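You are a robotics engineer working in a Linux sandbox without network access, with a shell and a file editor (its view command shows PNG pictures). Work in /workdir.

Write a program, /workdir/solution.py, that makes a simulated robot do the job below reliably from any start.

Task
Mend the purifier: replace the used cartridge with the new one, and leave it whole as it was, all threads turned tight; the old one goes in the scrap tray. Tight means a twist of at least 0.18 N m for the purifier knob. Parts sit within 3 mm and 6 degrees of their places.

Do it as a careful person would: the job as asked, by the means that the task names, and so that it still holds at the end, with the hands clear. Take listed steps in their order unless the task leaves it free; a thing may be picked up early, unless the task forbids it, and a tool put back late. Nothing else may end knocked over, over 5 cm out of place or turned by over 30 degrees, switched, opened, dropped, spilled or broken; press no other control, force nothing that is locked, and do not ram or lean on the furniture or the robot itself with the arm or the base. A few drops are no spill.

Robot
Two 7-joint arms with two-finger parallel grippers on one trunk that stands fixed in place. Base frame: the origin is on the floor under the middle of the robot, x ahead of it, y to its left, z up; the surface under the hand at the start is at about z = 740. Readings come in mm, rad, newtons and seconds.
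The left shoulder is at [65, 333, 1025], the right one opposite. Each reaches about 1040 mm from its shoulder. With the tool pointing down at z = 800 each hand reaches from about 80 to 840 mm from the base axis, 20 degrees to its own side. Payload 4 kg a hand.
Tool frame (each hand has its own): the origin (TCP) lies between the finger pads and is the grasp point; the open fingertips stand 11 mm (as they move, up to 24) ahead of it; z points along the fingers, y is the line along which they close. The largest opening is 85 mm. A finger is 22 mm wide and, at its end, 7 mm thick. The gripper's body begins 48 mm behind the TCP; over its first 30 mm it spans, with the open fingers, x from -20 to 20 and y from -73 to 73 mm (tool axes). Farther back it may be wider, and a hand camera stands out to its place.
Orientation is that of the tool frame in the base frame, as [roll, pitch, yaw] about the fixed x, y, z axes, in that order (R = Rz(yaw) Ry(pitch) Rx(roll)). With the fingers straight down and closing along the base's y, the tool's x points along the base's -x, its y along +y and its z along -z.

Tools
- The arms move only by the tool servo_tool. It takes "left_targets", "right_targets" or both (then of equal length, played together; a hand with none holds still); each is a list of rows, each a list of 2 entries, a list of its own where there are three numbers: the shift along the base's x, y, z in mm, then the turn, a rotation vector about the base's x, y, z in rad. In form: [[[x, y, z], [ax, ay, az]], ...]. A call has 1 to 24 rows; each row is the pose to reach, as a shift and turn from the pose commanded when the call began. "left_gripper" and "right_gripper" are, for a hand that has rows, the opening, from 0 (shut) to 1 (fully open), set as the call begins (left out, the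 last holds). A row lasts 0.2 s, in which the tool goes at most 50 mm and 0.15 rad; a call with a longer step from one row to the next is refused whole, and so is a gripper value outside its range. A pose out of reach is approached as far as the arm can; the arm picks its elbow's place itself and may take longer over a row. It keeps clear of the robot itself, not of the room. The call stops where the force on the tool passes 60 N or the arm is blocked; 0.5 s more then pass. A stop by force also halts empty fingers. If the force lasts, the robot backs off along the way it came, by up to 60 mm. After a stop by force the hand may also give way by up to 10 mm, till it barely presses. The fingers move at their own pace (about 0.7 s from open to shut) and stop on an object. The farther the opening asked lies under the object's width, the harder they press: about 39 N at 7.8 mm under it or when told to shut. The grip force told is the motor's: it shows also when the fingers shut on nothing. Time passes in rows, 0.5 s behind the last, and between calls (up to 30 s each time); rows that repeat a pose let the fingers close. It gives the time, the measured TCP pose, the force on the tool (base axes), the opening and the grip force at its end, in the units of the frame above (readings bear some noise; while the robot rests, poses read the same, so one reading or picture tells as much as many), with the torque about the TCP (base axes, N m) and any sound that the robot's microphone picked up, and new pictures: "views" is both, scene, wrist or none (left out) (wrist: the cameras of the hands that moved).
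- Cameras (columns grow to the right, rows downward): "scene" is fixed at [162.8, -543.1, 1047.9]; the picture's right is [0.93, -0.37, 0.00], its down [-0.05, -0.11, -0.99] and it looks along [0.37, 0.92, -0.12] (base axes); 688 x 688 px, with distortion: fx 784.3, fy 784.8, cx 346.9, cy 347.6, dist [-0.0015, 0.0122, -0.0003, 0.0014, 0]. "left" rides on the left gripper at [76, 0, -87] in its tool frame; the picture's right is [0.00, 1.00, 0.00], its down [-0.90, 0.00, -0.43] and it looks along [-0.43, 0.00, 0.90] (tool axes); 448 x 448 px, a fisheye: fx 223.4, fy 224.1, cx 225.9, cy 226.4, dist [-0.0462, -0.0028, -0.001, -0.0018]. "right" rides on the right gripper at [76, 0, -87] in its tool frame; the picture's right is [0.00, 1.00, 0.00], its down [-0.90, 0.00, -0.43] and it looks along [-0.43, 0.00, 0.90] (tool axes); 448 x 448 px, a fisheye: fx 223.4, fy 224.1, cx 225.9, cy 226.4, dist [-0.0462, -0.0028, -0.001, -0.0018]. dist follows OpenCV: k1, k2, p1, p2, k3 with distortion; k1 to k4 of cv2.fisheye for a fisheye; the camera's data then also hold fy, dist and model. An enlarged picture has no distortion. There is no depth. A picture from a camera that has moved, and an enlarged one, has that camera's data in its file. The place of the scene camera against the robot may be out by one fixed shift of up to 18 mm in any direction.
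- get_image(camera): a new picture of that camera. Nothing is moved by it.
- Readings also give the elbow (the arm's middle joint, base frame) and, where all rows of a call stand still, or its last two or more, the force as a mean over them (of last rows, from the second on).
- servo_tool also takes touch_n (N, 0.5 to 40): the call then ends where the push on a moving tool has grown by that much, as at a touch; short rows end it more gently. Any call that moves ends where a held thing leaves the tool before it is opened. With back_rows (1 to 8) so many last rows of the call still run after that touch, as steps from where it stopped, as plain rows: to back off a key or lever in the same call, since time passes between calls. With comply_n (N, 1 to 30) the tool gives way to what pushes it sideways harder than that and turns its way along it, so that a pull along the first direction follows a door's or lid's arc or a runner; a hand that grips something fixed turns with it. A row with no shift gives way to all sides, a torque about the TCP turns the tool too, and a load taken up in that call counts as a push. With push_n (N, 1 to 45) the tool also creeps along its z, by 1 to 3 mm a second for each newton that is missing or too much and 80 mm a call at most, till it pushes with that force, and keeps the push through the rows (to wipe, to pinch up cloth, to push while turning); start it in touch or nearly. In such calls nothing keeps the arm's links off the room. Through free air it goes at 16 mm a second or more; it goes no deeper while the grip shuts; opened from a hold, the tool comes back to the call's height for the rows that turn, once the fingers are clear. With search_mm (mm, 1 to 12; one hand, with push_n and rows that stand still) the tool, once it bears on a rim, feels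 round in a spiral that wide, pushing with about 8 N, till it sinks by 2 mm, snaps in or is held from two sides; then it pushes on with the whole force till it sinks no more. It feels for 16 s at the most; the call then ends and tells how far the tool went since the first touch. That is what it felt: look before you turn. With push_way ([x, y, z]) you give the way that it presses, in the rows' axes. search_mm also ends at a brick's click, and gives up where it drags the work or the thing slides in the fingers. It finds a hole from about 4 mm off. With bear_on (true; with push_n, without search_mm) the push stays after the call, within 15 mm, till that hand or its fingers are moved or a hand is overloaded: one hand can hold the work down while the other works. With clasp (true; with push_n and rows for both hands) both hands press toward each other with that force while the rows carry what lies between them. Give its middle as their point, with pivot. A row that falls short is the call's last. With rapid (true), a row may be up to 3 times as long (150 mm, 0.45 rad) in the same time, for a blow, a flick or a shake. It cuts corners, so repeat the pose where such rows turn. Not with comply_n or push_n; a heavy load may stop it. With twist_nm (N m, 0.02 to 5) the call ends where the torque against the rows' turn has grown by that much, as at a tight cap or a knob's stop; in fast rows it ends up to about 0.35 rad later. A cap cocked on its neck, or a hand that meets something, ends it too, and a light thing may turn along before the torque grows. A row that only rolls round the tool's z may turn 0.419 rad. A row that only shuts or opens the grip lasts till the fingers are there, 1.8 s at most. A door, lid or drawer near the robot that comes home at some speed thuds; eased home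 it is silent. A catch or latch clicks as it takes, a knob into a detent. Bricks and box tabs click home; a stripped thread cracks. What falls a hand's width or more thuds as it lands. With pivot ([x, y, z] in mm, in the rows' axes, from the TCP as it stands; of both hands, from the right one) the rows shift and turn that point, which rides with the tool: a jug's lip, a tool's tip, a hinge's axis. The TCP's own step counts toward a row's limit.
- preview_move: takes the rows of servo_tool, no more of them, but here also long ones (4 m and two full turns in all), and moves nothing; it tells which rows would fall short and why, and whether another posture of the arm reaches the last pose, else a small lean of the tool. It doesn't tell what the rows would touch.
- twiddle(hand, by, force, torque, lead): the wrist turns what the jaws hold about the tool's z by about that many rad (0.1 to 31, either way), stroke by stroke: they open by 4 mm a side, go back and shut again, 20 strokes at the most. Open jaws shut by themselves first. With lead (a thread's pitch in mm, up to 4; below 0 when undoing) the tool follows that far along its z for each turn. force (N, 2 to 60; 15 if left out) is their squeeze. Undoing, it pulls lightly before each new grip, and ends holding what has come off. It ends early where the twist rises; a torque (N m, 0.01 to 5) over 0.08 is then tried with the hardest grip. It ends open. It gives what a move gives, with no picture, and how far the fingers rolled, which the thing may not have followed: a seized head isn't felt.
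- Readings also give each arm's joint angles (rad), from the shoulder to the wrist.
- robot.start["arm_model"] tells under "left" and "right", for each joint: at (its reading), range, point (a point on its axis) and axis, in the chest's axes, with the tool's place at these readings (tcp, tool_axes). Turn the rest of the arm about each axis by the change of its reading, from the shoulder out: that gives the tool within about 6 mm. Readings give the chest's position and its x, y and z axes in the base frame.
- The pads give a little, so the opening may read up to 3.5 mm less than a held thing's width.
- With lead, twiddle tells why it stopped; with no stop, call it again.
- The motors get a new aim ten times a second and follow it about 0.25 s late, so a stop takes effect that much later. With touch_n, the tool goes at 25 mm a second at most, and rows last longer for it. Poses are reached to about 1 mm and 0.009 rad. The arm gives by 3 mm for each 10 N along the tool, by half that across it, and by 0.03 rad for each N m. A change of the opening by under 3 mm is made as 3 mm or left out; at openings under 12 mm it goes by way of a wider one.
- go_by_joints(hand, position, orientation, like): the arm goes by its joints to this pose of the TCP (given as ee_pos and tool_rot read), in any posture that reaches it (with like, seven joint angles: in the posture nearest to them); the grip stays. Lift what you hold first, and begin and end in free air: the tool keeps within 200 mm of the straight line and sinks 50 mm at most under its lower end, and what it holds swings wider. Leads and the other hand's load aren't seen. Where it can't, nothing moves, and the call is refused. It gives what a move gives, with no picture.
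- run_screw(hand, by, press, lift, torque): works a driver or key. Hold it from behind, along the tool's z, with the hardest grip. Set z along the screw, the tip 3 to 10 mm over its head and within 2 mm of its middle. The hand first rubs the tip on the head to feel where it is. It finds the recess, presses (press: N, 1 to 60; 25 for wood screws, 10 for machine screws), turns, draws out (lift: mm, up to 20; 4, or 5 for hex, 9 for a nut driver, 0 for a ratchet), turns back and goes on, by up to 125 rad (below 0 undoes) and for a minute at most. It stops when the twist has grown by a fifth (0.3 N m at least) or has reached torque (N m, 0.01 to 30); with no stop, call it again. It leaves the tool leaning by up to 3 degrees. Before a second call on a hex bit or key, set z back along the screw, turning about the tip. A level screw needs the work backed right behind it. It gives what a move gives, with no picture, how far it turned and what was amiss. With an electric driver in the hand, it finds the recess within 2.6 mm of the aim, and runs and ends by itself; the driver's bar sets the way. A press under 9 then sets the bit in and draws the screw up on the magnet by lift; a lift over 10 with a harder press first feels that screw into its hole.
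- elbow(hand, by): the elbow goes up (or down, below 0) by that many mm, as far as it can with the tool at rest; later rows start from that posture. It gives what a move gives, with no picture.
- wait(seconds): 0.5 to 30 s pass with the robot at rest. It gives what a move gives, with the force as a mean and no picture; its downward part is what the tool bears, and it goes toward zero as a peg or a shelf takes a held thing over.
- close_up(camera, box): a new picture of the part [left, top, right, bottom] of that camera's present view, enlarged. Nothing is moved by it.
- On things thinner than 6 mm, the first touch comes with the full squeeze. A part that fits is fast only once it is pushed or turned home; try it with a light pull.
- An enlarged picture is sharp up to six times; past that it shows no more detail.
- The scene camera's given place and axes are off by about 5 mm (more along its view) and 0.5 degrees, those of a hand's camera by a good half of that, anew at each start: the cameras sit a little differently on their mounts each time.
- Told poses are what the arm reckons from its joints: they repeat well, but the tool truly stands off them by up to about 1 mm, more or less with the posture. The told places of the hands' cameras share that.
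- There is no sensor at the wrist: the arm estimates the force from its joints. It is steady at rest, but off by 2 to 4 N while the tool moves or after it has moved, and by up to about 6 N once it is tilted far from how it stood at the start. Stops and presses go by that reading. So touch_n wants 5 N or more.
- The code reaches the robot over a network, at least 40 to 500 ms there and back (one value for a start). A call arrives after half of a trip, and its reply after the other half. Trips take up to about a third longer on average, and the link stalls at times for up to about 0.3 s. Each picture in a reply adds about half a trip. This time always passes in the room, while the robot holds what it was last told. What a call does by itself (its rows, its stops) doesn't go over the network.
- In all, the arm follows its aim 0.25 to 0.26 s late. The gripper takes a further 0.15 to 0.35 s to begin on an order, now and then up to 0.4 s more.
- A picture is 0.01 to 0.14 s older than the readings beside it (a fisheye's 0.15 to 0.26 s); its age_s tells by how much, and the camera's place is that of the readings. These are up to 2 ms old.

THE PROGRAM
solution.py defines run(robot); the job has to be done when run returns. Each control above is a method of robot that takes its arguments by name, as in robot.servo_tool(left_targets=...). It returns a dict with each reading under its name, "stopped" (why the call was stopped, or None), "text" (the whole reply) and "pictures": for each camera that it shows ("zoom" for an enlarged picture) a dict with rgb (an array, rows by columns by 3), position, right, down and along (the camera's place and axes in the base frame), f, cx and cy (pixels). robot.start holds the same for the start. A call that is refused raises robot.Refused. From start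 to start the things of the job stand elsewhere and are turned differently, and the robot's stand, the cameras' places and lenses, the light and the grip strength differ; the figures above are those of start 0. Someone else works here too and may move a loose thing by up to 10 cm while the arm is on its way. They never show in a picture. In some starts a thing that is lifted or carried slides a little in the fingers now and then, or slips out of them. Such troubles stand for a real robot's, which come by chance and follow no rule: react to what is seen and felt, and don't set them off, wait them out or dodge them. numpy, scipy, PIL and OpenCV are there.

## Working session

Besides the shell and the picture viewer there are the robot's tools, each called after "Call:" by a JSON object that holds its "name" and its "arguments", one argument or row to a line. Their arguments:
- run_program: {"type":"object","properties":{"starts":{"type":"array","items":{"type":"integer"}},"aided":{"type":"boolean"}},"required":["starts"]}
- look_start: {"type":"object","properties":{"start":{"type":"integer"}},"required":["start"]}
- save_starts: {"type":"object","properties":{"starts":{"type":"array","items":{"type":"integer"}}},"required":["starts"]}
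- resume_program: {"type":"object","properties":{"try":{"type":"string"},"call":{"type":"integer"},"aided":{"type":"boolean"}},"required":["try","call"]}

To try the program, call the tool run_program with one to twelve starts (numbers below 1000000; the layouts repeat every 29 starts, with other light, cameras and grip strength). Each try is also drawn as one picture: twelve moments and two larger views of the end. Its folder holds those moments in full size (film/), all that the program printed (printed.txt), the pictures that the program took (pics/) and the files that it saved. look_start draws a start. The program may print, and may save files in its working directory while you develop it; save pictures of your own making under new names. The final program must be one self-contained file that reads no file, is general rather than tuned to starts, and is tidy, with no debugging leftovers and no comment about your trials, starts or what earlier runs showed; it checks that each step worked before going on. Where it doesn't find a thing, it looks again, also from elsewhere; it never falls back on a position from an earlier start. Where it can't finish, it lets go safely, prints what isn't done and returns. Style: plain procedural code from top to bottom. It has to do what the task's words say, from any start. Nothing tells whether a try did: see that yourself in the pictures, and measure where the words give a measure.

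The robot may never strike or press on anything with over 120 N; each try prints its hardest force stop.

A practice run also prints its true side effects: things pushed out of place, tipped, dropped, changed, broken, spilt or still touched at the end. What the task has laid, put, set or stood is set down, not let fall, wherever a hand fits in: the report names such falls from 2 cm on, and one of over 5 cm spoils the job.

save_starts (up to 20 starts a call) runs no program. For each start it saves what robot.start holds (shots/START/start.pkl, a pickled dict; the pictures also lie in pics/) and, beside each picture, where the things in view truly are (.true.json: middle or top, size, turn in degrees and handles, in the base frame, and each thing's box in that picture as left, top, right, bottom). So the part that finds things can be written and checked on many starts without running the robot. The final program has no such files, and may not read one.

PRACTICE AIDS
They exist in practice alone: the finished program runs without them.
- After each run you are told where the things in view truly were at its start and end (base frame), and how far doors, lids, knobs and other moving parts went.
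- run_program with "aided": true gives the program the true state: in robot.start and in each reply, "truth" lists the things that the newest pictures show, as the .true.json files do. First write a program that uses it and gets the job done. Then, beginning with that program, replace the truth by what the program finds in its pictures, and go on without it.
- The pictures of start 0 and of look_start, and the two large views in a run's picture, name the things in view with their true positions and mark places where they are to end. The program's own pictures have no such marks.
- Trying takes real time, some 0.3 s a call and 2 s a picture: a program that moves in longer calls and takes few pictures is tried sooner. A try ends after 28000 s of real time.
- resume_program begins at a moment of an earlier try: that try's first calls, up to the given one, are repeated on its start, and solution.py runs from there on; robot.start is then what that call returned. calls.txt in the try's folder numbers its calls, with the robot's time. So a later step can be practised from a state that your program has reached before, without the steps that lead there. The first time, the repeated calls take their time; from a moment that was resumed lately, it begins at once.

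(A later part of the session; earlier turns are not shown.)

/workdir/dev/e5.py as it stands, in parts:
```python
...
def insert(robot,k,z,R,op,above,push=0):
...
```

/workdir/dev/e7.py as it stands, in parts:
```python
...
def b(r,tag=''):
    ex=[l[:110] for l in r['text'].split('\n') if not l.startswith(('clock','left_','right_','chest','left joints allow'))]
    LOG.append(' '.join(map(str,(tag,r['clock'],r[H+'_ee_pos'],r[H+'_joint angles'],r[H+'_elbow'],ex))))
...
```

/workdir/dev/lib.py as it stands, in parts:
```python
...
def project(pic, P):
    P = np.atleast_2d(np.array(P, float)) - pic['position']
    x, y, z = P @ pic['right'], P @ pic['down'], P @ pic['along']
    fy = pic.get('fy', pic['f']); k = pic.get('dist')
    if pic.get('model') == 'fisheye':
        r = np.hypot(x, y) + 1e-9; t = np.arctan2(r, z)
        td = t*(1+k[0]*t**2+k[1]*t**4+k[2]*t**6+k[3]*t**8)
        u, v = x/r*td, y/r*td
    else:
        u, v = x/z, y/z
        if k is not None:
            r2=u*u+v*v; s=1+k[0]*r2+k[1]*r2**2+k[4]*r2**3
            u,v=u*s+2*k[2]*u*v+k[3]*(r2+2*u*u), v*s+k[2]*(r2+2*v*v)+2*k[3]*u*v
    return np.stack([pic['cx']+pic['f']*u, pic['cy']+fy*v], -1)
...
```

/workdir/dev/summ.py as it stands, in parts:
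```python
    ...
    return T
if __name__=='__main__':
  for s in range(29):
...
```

Call:
{"name": "run_program", "arguments": {
  "starts": [6,11,14,2,27,16],
  "aided": true
}}

```text
start 6: the program ran to its end; ended at 48 s after 24 calls; force stops 0; side effects: none; picture: runs/011_start6/film.png
truly, at the start (base frame, mm): purifier foot middle [484.0, 31.0, 808.0], turned -95.0 degrees; new cartridge middle [527.0, 290.0, 780.0], turned -90.0 degrees; purifier housing middle [469.0, 40.0, 813.0], turned -95.0 degrees; purifier knob middle [469.0, 40.0, 876.0], turned -95.0 degrees; scrap tray top [384.0, 284.0, 744.0], turned 129.0 degrees; water basin middle [397.0, -115.0, 760.0], turned -90.0 degrees; scrap tray middle [384.0, 284.0, 755.0], turned 129.0 degrees; battery middle [507.0, -210.0, 765.0], turned -90.0 degrees; water pump middle [347.0, -245.0, 766.0], turned -90.0 degrees; battery cover middle [442.0, -245.0, 755.0], turned -90.0 degrees; noodle strainer middle [569.0, -115.0, 761.0], turned -90.0 degrees
truly, at the end (base frame, mm): purifier foot middle [484.0, 31.0, 808.0], turned -95.0 degrees; new cartridge middle [527.0, 290.0, 780.0], turned -90.0 degrees; purifier housing middle [469.0, 40.0, 813.0], turned -95.0 degrees; purifier knob middle [469.0, 40.0, 876.0], turned -95.0 degrees; scrap tray top [384.0, 284.0, 744.0], turned 129.0 degrees; scrap tray middle [384.0, 284.0, 755.0], turned 129.0 degrees; leaflet middle [738.0, 233.0, 873.0], turned -95.0 degrees; battery cover middle [442.0, -245.0, 755.0], turned -90.0 degrees; water pump middle [347.0, -245.0, 766.0], turned -90.0 degrees; battery middle [507.0, -280.0, 765.0], turned -90.0 degrees; battery middle [507.0, -210.0, 765.0], turned -90.0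 degrees; water basin middle [397.0, -115.0, 760.0], turned -90.0 degrees; pump spout middle [578.0, -286.0, 753.0], turned 80.0 degrees; dipping cup middle [582.0, -218.0, 762.0], turned -90.0 degrees

start 11: the program ran to its end; ended at 42 s after 24 calls; force stops 0; side effects: none; picture: runs/011_start11/film.png
truly, at the start (base frame, mm): purifier foot middle [626.0, 182.0, 808.0], turned -89.0 degrees; new cartridge middle [617.0, 307.0, 780.0], turned -77.0 degrees; purifier housing middle [610.0, 190.0, 813.0], turned -89.0 degrees; purifier knob middle [610.0, 190.0, 876.0], turned -89.0 degrees; scrap tray top [588.0, 431.0, 744.0], turned -100.0 degrees; scrap tray middle [588.0, 431.0, 755.0], turned -100.0 degrees; water pump middle [547.0, -145.0, 766.0], turned -90.0 degrees; water basin middle [597.0, -15.0, 760.0], turned -90.0 degrees
truly, at the end (base frame, mm): purifier foot middle [626.0, 182.0, 808.0], turned -89.0 degrees; new cartridge middle [617.0, 307.0, 780.0], turned -77.0 degrees; purifier housing middle [610.0, 190.0, 813.0], turned -89.0 degrees; purifier knob middle [610.0, 190.0, 876.0], turned -89.0 degrees; scrap tray top [588.0, 431.0, 744.0], turned -100.0 degrees; scrap tray middle [588.0, 431.0, 755.0], turned -100.0 degrees; leaflet middle [899.0, 284.0, 873.0], turned -77.0 degrees; water basin middle [597.0, -15.0, 760.0], turned -90.0 degrees; water pump middle [547.0, -145.0, 766.0], turned -90.0 degrees; noodle strainer middle [769.0, -15.0, 761.0], turned -90.0 degrees

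start 14: the program ran to its end; ended at 45 s after 24 calls; force stops 0; side effects: none; picture: runs/011_start14/film.png
truly, at the start (base frame, mm): purifier foot middle [559.0, 178.0, 808.0], turned -121.0 degrees; new cartridge middle [736.0, 382.0, 780.0], turned -104.0 degrees; purifier housing middle [550.0, 193.0, 813.0], turned -121.0 degrees; purifier knob middle [550.0, 193.0, 876.0], turned -121.0 degrees; scrap tray top [622.0, 431.0, 744.0], turned 173.0 degrees; water pump middle [547.0, -145.0, 766.0], turned -90.0 degrees; water basin middle [597.0, -15.0, 760.0], turned -90.0 degrees
truly, at the end (base frame, mm): purifier foot middle [559.0, 178.0, 808.0], turned -121.0 degrees; new cartridge middle [736.0, 382.0, 780.0], turned -104.0 degrees; purifier housing middle [550.0, 193.0, 813.0], turned -121.0 degrees; purifier knob middle [550.0, 193.0, 876.0], turned -121.0 degrees; scrap tray top [622.0, 431.0, 744.0], turned 173.0 degrees; scrap tray middle [622.0, 431.0, 755.0], turned 173.0 degrees; leaflet middle [945.0, 315.0, 873.0], turned -91.0 degrees; water pump middle [547.0, -145.0, 766.0], turned -90.0 degrees; water basin middle [597.0, -15.0, 760.0], turned -90.0 degrees; noodle strainer middle [769.0, -15.0, 761.0], turned -90.0 degrees

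start 2: the program ran to its end; ended at 43 s after 24 calls; force stops 0; side effects: none; picture: runs/011_start2/film.png
truly, at the start (base frame, mm): purifier foot middle [449.0, 67.0, 808.0], turned -139.0 degrees; new cartridge middle [598.0, 251.0, 780.0], turned -100.0 degrees; purifier housing middle [445.0, 85.0, 813.0], turned -139.0 degrees; purifier knob middle [445.0, 85.0, 876.0], turned -139.0 degrees; scrap tray top [440.0, 375.0, 744.0], turned -18.0 degrees; scrap tray middle [440.0, 375.0, 755.0], turned -18.0 degrees; water basin middle [397.0, -115.0, 760.0], turned -90.0 degrees; battery middle [507.0, -210.0, 765.0], turned -90.0 degrees; water pump middle [347.0, -245.0, 766.0], turned -90.0 degrees; battery cover middle [442.0, -245.0, 755.0], turned -90.0 degrees; noodle strainer middle [569.0, -115.0, 761.0], turned -90.0 degrees; battery middle [507.0, -280.0, 765.0], turned -90.0 degrees; dipping cup middle [582.0, -218.0, 762.0], turned -90.0 degrees; leaflet middle [751.0, 133.0, 873.0], turned -87.0 degrees; pump spout middle [578.0, -286.0, 753.0], turned 80.0 degrees
truly, at the end (base frame, mm): purifier foot middle [449.0, 67.0, 808.0], turned -139.0 degrees; new cartridge middle [598.0, 251.0, 780.0], turned -100.0 degrees; purifier housing middle [445.0, 85.0, 813.0], turned -139.0 degrees; purifier knob middle [445.0, 85.0, 876.0], turned -139.0 degrees; scrap tray top [440.0, 375.0, 744.0], turned -18.0 degrees; scrap tray middle [440.0, 375.0, 755.0], turned -18.0 degrees; leaflet middle [751.0, 133.0, 873.0], turned -87.0 degrees; battery cover middle [442.0, -245.0, 755.0], turned -90.0 degrees; water pump middle [347.0, -245.0, 766.0], turned -90.0 degrees; battery middle [507.0, -280.0, 765.0], turned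 -90.0 degrees; battery middle [507.0, -210.0, 765.0], turned -90.0 degrees; noodle strainer middle [569.0, -115.0, 761.0], turned -90.0 degrees; water basin middle [397.0, -115.0, 760.0], turned -90.0 degrees; pump spout middle [578.0, -286.0, 753.0], turned 80.0 degrees; dipping cup middle [582.0, -218.0, 762.0], turned -90.0 degrees

start 27: the program ran to its end; ended at 56 s after 24 calls; force stops 0; side effects: none; picture: runs/011_start27/film.png
truly, at the start (base frame, mm): purifier foot middle [652.0, 185.0, 808.0], turned -124.0 degrees; new cartridge middle [805.0, 353.0, 780.0], turned -108.0 degrees; purifier housing middle [644.0, 201.0, 813.0], turned -124.0 degrees; purifier knob middle [644.0, 201.0, 876.0], turned -124.0 degrees; scrap tray top [686.0, 413.0, 744.0], turned -77.0 degrees; water pump middle [547.0, -145.0, 766.0], turned -90.0 degrees; water basin middle [597.0, -15.0, 760.0], turned -90.0 degrees; scrap tray middle [686.0, 413.0, 755.0], turned -77.0 degrees
truly, at the end (base frame, mm): purifier foot middle [652.0, 185.0, 808.0], turned -124.0 degrees; new cartridge middle [805.0, 353.0, 780.0], turned -108.0 degrees; purifier housing middle [644.0, 201.0, 813.0], turned -124.0 degrees; purifier knob middle [644.0, 201.0, 876.0], turned -124.0 degrees; scrap tray top [686.0, 413.0, 744.0], turned -77.0 degrees; scrap tray middle [686.0, 413.0, 755.0], turned -77.0 degrees; leaflet middle [957.0, 316.0, 873.0], turned -89.0 degrees; noodle strainer middle [769.0, -15.0, 761.0], turned -90.0 degrees; water basin middle [597.0, -15.0, 760.0], turned -90.0 degrees; water pump middle [547.0, -145.0, 766.0], turned -90.0 degrees

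start 16: the program ran to its end; ended at 44 s after 24 calls; force stops 0; side effects: none; picture: runs/011_start16/film.png
truly, at the start (base frame, mm): purifier foot middle [577.0, 61.0, 808.0], turned -101.0 degrees; new cartridge middle [718.0, 325.0, 780.0], turned -87.0 degrees; purifier housing middle [564.0, 72.0, 813.0], turned -101.0 degrees; purifier knob middle [564.0, 72.0, 876.0], turned -101.0 degrees; scrap tray top [518.0, 347.0, 744.0], turned -68.0 degrees; scrap tray middle [518.0, 347.0, 755.0], turned -68.0 degrees; water basin middle [547.0, -115.0, 760.0], turned -90.0 degrees; water pump middle [497.0, -245.0, 766.0], turned -90.0 degrees; battery cover middle [592.0, -245.0, 755.0], turned -90.0 degrees; leaflet middle [858.0, 210.0, 873.0], turned -89.0 degrees; battery middle [657.0, -210.0, 765.0], turned -90.0 degrees
truly, at the end (base frame, mm): purifier foot middle [577.0, 61.0, 808.0], turned -101.0 degrees; new cartridge middle [718.0, 325.0, 780.0], turned -87.0 degrees; purifier housing middle [564.0, 72.0, 813.0], turned -101.0 degrees; purifier knob middle [564.0, 72.0, 876.0], turned -101.0 degrees; scrap tray top [518.0, 347.0, 744.0], turned -68.0 degrees; scrap tray middle [518.0, 347.0, 755.0], turned -68.0 degrees; leaflet middle [858.0, 210.0, 873.0], turned -89.0 degrees; water pump middle [497.0, -245.0, 766.0], turned -90.0 degrees; battery cover middle [592.0, -245.0, 755.0], turned -90.0 degrees; water basin middle [547.0, -115.0, 760.0], turned -90.0 degrees
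```

```bash
cd /workdir; cat runs/011_start6/log.txt; for d in runs/011_*; do echo $d; head -1 $d/log.txt; grep -v '\[\]$' $d/log.txt; done
```

```text
joints 11.6 [460.1, 280.5, 1080.4] [0.236, 0.22, 0.15, 1.497, -0.033, 1.429, -0.084] [152.1, 314.1, 1435.0] []
 12.7 [460.1, 299.6, 1059.9] [0.199, 0.225, 0.162, 1.559, -0.038, 1.365, -0.031] [154.1, 317.0, 1435.2] []
 14.4 [619.5, 300.0, 1059.3] [0.147, 0.623, 0.209, 0.948, -0.122, 1.581, 0.026] [305.0, 299.0, 1366.2] []
 16.3 [620.0, 129.8, 1059.8] [0.408, 0.73, 0.185, 0.745, -0.122, 1.672, -0.279] [320.0, 223.0, 1337.8] []
 18.8 [461.1, 130.2, 1060.9] [0.572, 0.333, 0.162, 1.407, -0.052, 1.407, -0.415] [180.1, 260.0, 1421.9] []
-3.14 20.5 [393.0, 39.9, 999.6] [0.78, 0.356, 0.093, 1.573, -0.033, 1.216, -0.681] [169.2, 230.0, 1419.2] []
-3.14 22.2 [392.5, 40.2, 925.5] [0.796, 0.433, 0.117, 1.719, -0.061, 0.991, -0.653] [188.1, 207.1, 1406.9] []
-3.14 24.7 [468.4, 39.8, 924.9] [0.691, 0.559, 0.126, 1.501, -0.079, 1.087, -0.555] [236.1, 192.0, 1381.0] []
-4.6 28.4 [469.4, 39.9, 924.9] [0.463, 0.578, -0.25, 1.489, 0.157, 1.093, 0.714] [266.9, 233.1, 1377.9] []
-2.2 33.5 [469.0, 39.5, 925.3] [0.843, 0.567, 0.363, 1.513, -0.213, 1.094, -1.377] [215.9, 163.0, 1377.9] []
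-0.8 37.0 [468.2, 40.1, 924.8] [1.042, 0.625, 0.707, 1.522, -0.429, 1.152, -2.594] [192.1, 118.0, 1364.0] []
-0.8 38.7 [469.6, 40.4, 1000.0] [1.042, 0.559, 0.737, 1.37, -0.374, 1.358, -2.644] [180.1, 138.1, 1379.1] []
 45.5 [450.1, 290.2, 1000.1] [0.318, 0.248, 0.279, 1.733, -0.075, 1.171, -0.023] [160.9, 303.0, 1432.0] []
 47.2 [451.6, 290.1, 919.8] [0.325, 0.353, 0.298, 1.881, -0.127, 0.927, 0.028] [201.0, 288.0, 1419.2] []
runs/011_start11
joints 11.1 [460.2, 280.3, 1080.1] [0.311, 0.22, 0.244, 1.501, -0.051, 1.429, -0.065] [150.9, 306.9, 1435.0] []
runs/011_start14
joints 10.4 [460.2, 280.0, 1080.0] [0.262, 0.218, 0.18, 1.501, -0.038, 1.424, -0.082] [151.1, 311.0, 1435.0] []
runs/011_start16
joints 10.3 [459.9, 279.8, 1079.9] [0.283, 0.218, 0.208, 1.503, -0.045, 1.426, -0.072] [150.1, 309.0, 1435.1] []
runs/011_start2
joints 10.6 [459.5, 280.4, 1080.5] [0.244, 0.215, 0.154, 1.503, -0.03, 1.424, -0.093] [149.9, 313.1, 1436.0] []
runs/011_start27
joints 11.6 [460.0, 280.3, 1079.8] [0.232, 0.22, 0.141, 1.499, -0.028, 1.428, -0.094] [150.9, 314.0, 1435.0] []
runs/011_start6
joints 11.6 [460.1, 280.5, 1080.4] [0.236, 0.22, 0.15, 1.497, -0.033, 1.429, -0.084] [152.1, 314.1, 1435.0] []
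```

```bash
cd /workdir; cat > dev/v1.py <<'E'
import sys,pickle; sys.path.insert(0,'dev')
from lib import *
rows=[];rows2=[]
for s in (6,11,27):
    D=pickle.load(open(f'runs/011_start{s}/data.pkl','rb'))
    xs=np.arange(1000,180,-2.5); ys=np.arange(620,-180,-2.5); Y,X=np.meshgrid(ys,xs)
    P=np.stack([X,Y,X*0+740],-1).reshape(-1,3)
    row=[]
    for pic in D['survey']:
        uv=project(pic,P).reshape(X.shape+(2,)).astype('f4')
        row.append(cv2.remap(pic['rgb'],uv[...,0],uv[...,1],cv2.INTER_LINEAR))
    row.append(cv2.resize(D['survey'][0]['rgb'],row[0].shape[1::-1]))
    rows.append(np.hstack(row))
    rows2.append(np.hstack([cv2.resize(p['rgb'],(320,320),interpolation=cv2.INTER_AREA) for p in D['cal'][:3]+D['cart']]))
cv2.imwrite('dev/a.png',np.vstack(rows+rows2[:2])[...,::-1])
E
python3 dev/v1.py
```

```text
(no output)
```

View /workdir/dev/a.png

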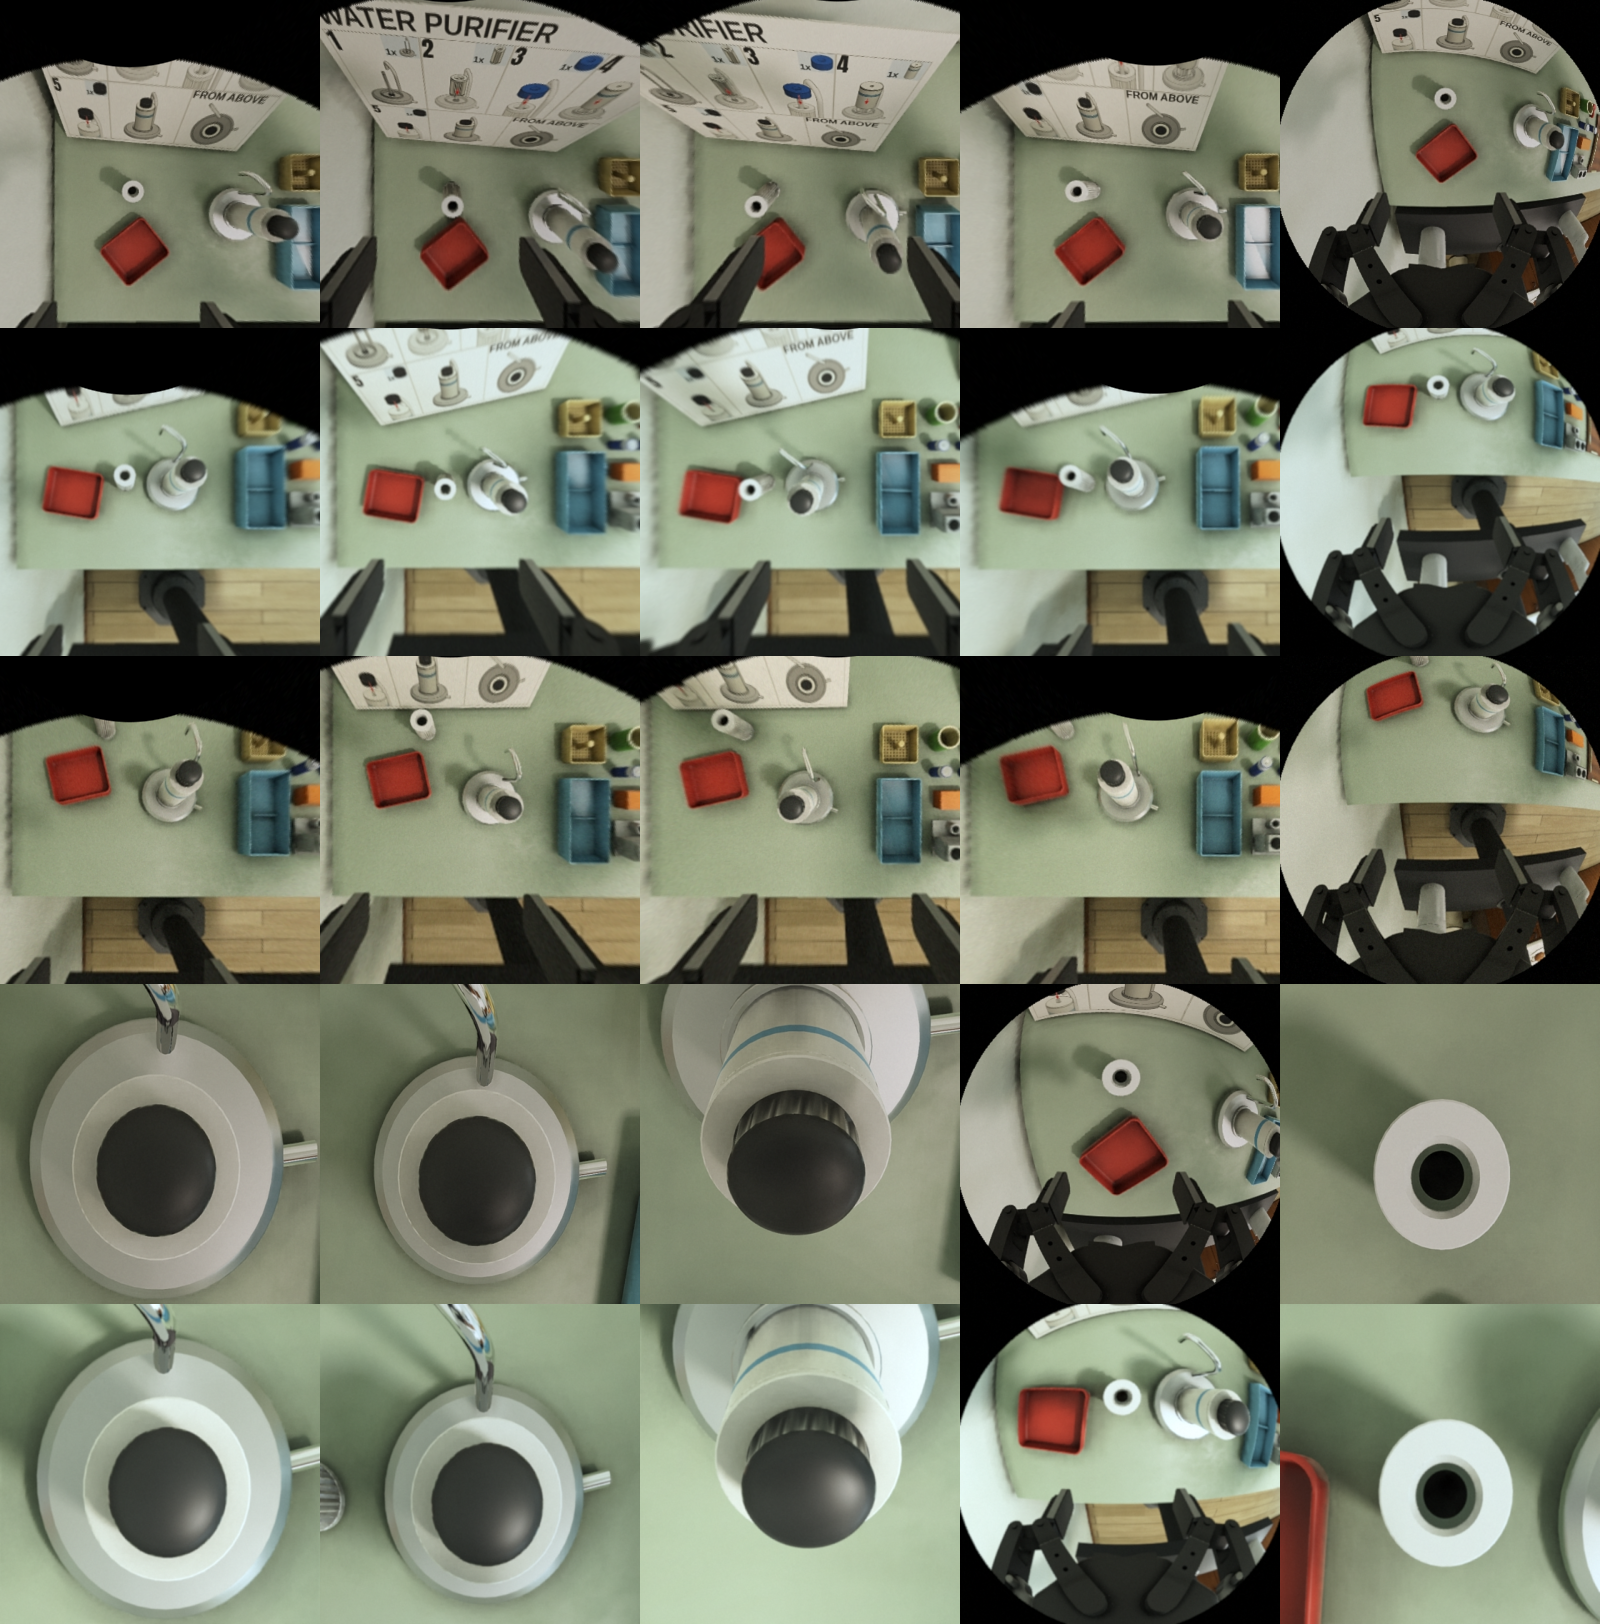

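```bash
cd /workdir; cat > dev/v2.py <<'E'
import sys,pickle; sys.path.insert(0,'dev')
from lib import *
from summ import truth as tru
def samp(pic,P):
    im=cv2.GaussianBlur(pic['rgb'].astype('f4'),(0,0),1.0); uv=project(pic,P).astype('f4')
    return cv2.remap(im,uv[None,:,0],uv[None,:,1],cv2.INTER_LINEAR)[0]
def ch(c):
    l=np.log(c+8); return np.stack([l[:,0]-l[:,1],l[:,2]-l[:,1],l.mean(1)],1)
a=np.linspace(0,6.28,16,endpoint=False)
def ring(c,r,z): return np.stack([c[0]+r*np.cos(a),c[1]+r*np.sin(a),a*0+z],1)
np.set_printoptions(precision=2,suppress=True,linewidth=200)
for s in range(0,29,2):
    S=pickle.load(open(f'shots/{s}/start.pkl','rb')); T=tru(s); pic=S['pictures']['left']
    k=T['purifier knob']['centre']; c=T['new cartridge']['centre']; b=T['water basin']['centre']
    g=np.array([[x,y,740] for x in range(int(b[0])-130,int(b[0])+150,20) for y in range(int(b[1])+100,int(b[1])+540,20)])
    t=ch(samp(pic,g)); m=np.median(t,0); d=t-m; ok=np.hypot(d[:,0],d[:,1])<.1
    f=lambda P: np.median(ch(samp(pic,P)),0)-m
    print(s,'table',m,'sd',d[ok].std(0),'foot',f(ring(k,50,762)[4:12]),'knob',f(ring(k,8,887)),'cart',f(ring(c,17,820)),'bore',f(ring(c,2,818)),'wall',f(ring([b[0],b[1]+700],30,740)))
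E
python3 dev/v2.py
cat > dev/v3.py <<'E'
import sys,pickle,json; sys.path.insert(0,'dev')
from lib import *
def load(f):
    p=json.load(open(f+'.json')); p={k:(np.array(v) if isinstance(v,list) else v) for k,v in p.items()}; p['rgb']=cv2.imread(f+'.png')[...,::-1].copy(); return p
def plane(pic,o,u,v,us,vs):
    U,V=np.meshgrid(us,vs); P=np.array(o)+U[...,None]*np.array(u)+V[...,None]*np.array(v)
    uv=project(pic,P.reshape(-1,3)).reshape(U.shape+(2,)).astype('f4')
    return cv2.remap(pic['rgb'],uv[...,0],uv[...,1],cv2.INTER_CUBIC)
def grid(im,us,vs,step):
    im=im.copy()
    for i,u in enumerate(us):
        if abs(u/step-round(u/step))<1e-6: cv2.line(im,(i,0),(i,im.shape[0]),(255,0,0),1) if abs(u)<1e-6 else cv2.line(im,(i,0),(i,12),(255,0,0),1); cv2.putText(im,'%d'%round(u),(i+1,22),0,.35,(255,0,0))
    for i,v in enumerate(vs):
        if abs(v/step-round(v/step))<1e-6: cv2.line(im,(0,i),(12,i),(255,0,0),1); cv2.putText(im,'%d'%round(v),(14,i+4),0,.35,(255,0,0))
    return im
if __name__=='__main__':
    pic=load('runs/008_start0/pics/093_zoom'); d=np.array([555,152,0])-pic['position']; d[2]=0; d/=np.linalg.norm(d); u=np.array([d[1],-d[0],0])
    us=np.arange(-280,281)*.25; vs=890-np.arange(0,640)*.25
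    A=grid(plane(pic,[555,152,0],u,[0,0,1],us,vs),us,vs,10)
    D=pickle.load(open('runs/011_start6/data.pkl','rb')); 
    ims=[A]
    p=D['survey'][3]; k=D['T']['purifier knob']['centre']
    pic=load('runs/005_start0/pics/022_zoom'); us2=np.arange(-280,281)*.125; vs2=910-np.arange(0,640)*.125
    ims.append(grid(plane(pic,[555,152,0],u,[0,0,1],us2,vs2),us2,vs2,5))
    pic=load('runs/004_start1/pics/004_zoom'); us3=np.arange(-200,361)*.3125;vs3=np.arange(-320,320)*.3125
    y=np.radians(-78+90); ims.append(grid(plane(pic,[416,50,862],[np.cos(y),np.sin(y),0],[np.sin(y),-np.cos(y),0],us3,vs3),us3,vs3,10))
    cv2.imwrite('dev/a.png',np.hstack(ims)[...,::-1])
E
python3 dev/v3.py
```

```text
0 table [-0.03 -0.22  4.76] sd [0.02 0.04 0.23] foot [0.04 0.1  0.22] knob [ 0.02  0.06 -0.72] cart [0.06 0.12 0.31] bore [ 0.08  0.13 -0.27] wall [0.05 0.14 0.49]
2 table [-0.03 -0.13  5.21] sd [0.02 0.04 0.17] foot [0.04 0.1  0.21] knob [-0.08  0.16 -0.3 ] cart [0.04 0.07 0.12] bore [ 0.03  0.   -1.29] wall [0.04 0.09 0.3 ]
4 table [-0.07 -0.22  5.  ] sd [0.02 0.03 0.18] foot [0.04 0.13 0.26] knob [ 0.03  0.1  -0.64] cart [0.05 0.14 0.33] bore [ 0.07  0.06 -1.66] wall [0.04 0.15 0.35]
6 table [-0.04 -0.19  4.89] sd [0.02 0.03 0.17] foot [0.05 0.14 0.34] knob [ 0.07  0.1  -0.7 ] cart [0.04 0.11 0.27] bore [ 0.04  0.06 -1.86] wall [0.05 0.13 0.39]
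8 table [-0.08 -0.15  4.92] sd [0.03 0.04 0.27] foot [0.05 0.1  0.33] knob [ 0.04  0.08 -0.66] cart [ 0.05  0.08 -0.96] bore [ 0.05  0.08 -0.93] wall [0.05 0.11 0.48]
10 table [-0.02 -0.21  5.07] sd [0.02 0.04 0.19] foot [0.05 0.13 0.31] knob [ 0.04  0.07 -0.44] cart [ 0.06  0.07 -1.01] bore [ 0.05  0.06 -1.07] wall [0.04 0.14 0.4 ]
12 table [-0.04 -0.24  5.06] sd [0.03 0.04 0.31] foot [0.05 0.14 0.38] knob [ 0.02  0.05 -0.74] cart [0.03 0.1  0.23] bore [ 0.04  0.1  -0.08] wall [0.02 0.13 0.42]
14 table [-0.05 -0.19  4.88] sd [0.03 0.04 0.31] foot [0.05 0.11 0.27] knob [ 0.02  0.07 -0.68] cart [0.05 0.13 0.39] bore [ 0.05  0.05 -1.06] wall [0.04 0.12 0.48]
16 table [ 0.   -0.25  4.79] sd [0.02 0.04 0.18] foot [0.05 0.15 0.44] knob [-0.    0.13 -0.6 ] cart [0.05 0.1  0.25] bore [ 0.08  0.09 -1.32] wall [0.03 0.13 0.46]
18 table [-0.07 -0.17  5.01] sd [0.03 0.04 0.28] foot [0.05 0.11 0.33] knob [ 0.04  0.11 -0.64] cart [0.06 0.13 0.47] bore [ 0.06  0.09 -1.16] wall [0.05 0.11 0.48]
20 table [-0.04 -0.25  4.99] sd [0.02 0.03 0.19] foot [0.06 0.13 0.31] knob [ 0.05  0.1  -0.85] cart [0.04 0.09 0.21] bore [ 0.04  0.03 -1.49] wall [0.04 0.14 0.5 ]
22 table [-0.04 -0.16  5.07] sd [0.02 0.03 0.19] foot [0.07 0.13 0.3 ] knob [-0.04  0.16 -0.41] cart [0.06 0.08 0.22] bore [ 0.07  0.03 -2.01] wall [0.05 0.11 0.4 ]
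24 table [-0.05 -0.22  5.03] sd [0.02 0.03 0.26] foot [0.04 0.16 0.36] knob [ 0.02  0.12 -0.59] cart [0.04 0.13 0.25] bore [ 0.03 -0.   -2.04] wall [0.03 0.13 0.31]
26 table [-0.01 -0.21  5.  ] sd [0.03 0.04 0.2 ] foot [0.05 0.12 0.24] knob [ 0.05  0.1  -0.78] cart [0.05 0.12 0.35] bore [ 0.11 -0.01 -1.91] wall [0.05 0.12 0.4 ]
28 table [ 0.02 -0.22  5.15] sd [0.02 0.04 0.16] foot [0.02 0.11 0.13] knob [ 0.06  0.08 -0.95] cart [0.03 0.13 0.19] bore [ 0.08  0.04 -1.29] wall [0.01 0.15 0.27]
```

View /workdir/dev/a.png

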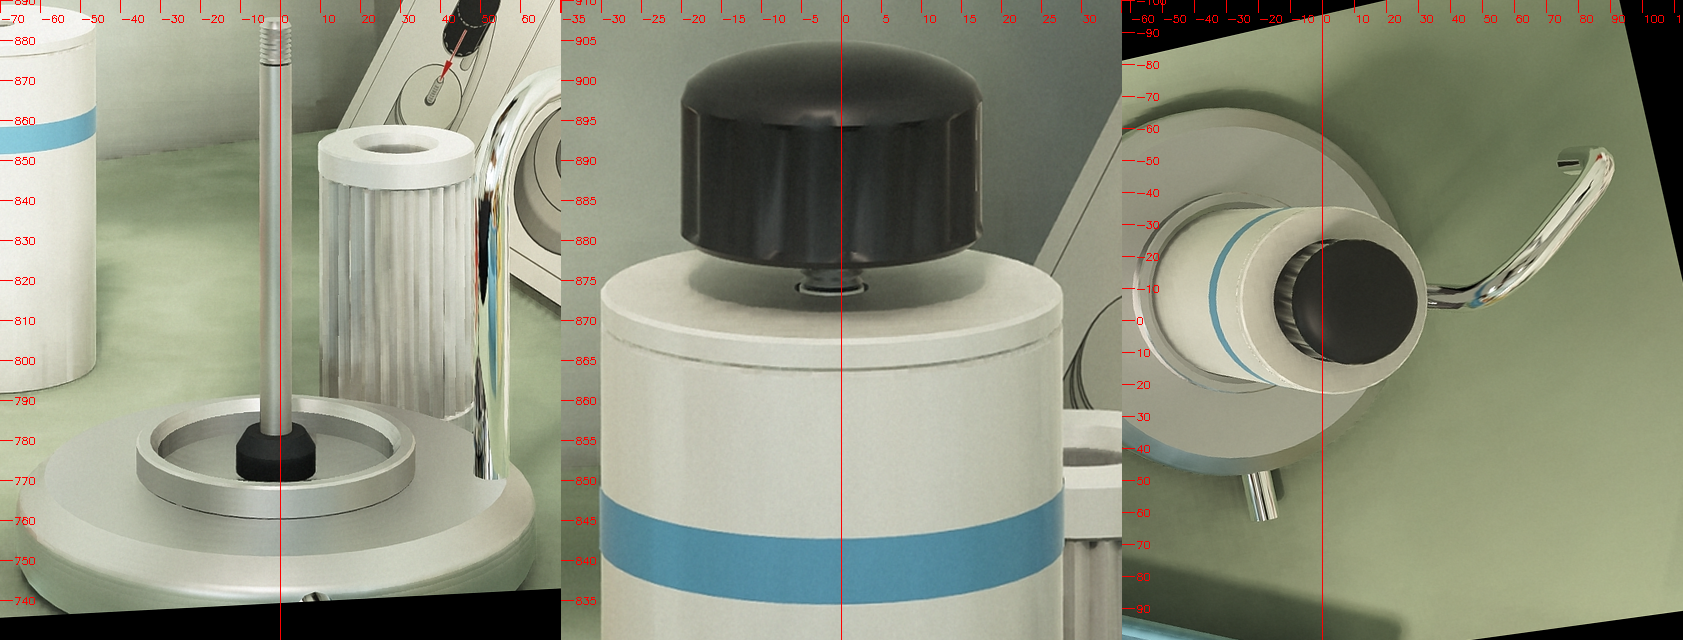

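```bash
cd /workdir; cat > dev/v4.py <<'E'
import sys,pickle,glob; sys.path.insert(0,'dev')
from lib import *
def sample(img,pic,P):
    uv=project(pic,P.reshape(-1,3)).reshape(P.shape[:-1]+(2,)).astype('f4')
    return cv2.remap(img,uv[...,0],uv[...,1],cv2.INTER_LINEAR)
xs=np.arange(1000,180,-2.5); ys=np.arange(620,-180,-2.5); Y,X=np.meshgrid(ys,xs); P=np.stack([X,Y,X*0+740],-1)
def feats(pic):
    l=np.log(cv2.GaussianBlur(pic['rgb'].astype('f4'),(0,0),1.0)+8)
    return np.dstack([l[...,0]-l[...,1],l[...,2]-l[...,1],l.mean(2)])
rows=[]
for s in (6,11,27,2,14,16):
    D=pickle.load(open(f'runs/011_start{s}/data.pkl','rb'))
    F=[sample(feats(p),p,P) for p in D['survey']]
    core=(X>400)&(X<620)&(Y>60)&(Y<440)
    m=np.median(np.concatenate([f[core] for f in F]),0); print(s,m,[np.median(f[core],0).round(2) for f in F])
    f=F[1]-m
    g=lambda v,k: cv2.cvtColor(np.clip(128+v*k,0,255).astype('u1'),cv2.COLOR_GRAY2RGB)
    free=sum(((np.hypot(f[...,0]-m[0],np.maximum(f[...,1]-m[1],(m[1]-f[...,1])*.5)*.7)<.045)&(f[...,2]>m[2]-.9)).astype('f4') for f in F)
    rows.append(np.hstack([g(f[...,0],1200),g(f[...,1],700),g(free-2,63)]))
cv2.imwrite('dev/a.png',np.hstack([np.vstack(rows[:3]),np.vstack(rows[3:])])[...,::-1])
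E
python3 dev/v4.py
```

```text
6 [-0.04594427 -0.20462337  4.824251  ] [array([-0.04, -0.2 ,  4.83], dtype=float32), array([-0.04, -0.2 ,  4.77], dtype=float32), array([-0.05, -0.21,  4.84], dtype=float32), array([-0.05, -0.21,  4.87], dtype=float32)]
11 [-0.09174033 -0.15075532  5.1956935 ] [array([-0.09, -0.14,  5.19], dtype=float32), array([-0.09, -0.14,  5.22], dtype=float32), array([-0.09, -0.16,  5.2 ], dtype=float32), array([-0.09, -0.16,  5.18], dtype=float32)]
27 [-0.05097318 -0.20192647  5.08407   ] [array([-0.05, -0.2 ,  5.06], dtype=float32), array([-0.05, -0.19,  5.08], dtype=float32), array([-0.05, -0.21,  5.1 ], dtype=float32), array([-0.06, -0.21,  5.13], dtype=float32)]
2 [-0.04382456 -0.15320155  5.0937514 ] [array([-0.04, -0.15,  5.14], dtype=float32), array([-0.04, -0.15,  5.17], dtype=float32), array([-0.05, -0.16,  5.07], dtype=float32), array([-0.05, -0.16,  5.01], dtype=float32)]
14 [-0.04676388 -0.16514026  5.181356  ] [array([-0.04, -0.16,  5.23], dtype=float32), array([-0.04, -0.16,  5.17], dtype=float32), array([-0.05, -0.17,  5.16], dtype=float32), array([-0.05, -0.17,  5.15], dtype=float32)]
16 [ 0.00524582 -0.24573022  4.8510175 ] [array([ 0.01, -0.24,  4.9 ], dtype=float32), array([ 0.01, -0.24,  4.86], dtype=float32), array([ 0.  , -0.25,  4.85], dtype=float32), array([ 0.  , -0.25,  4.81], dtype=float32)]
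```

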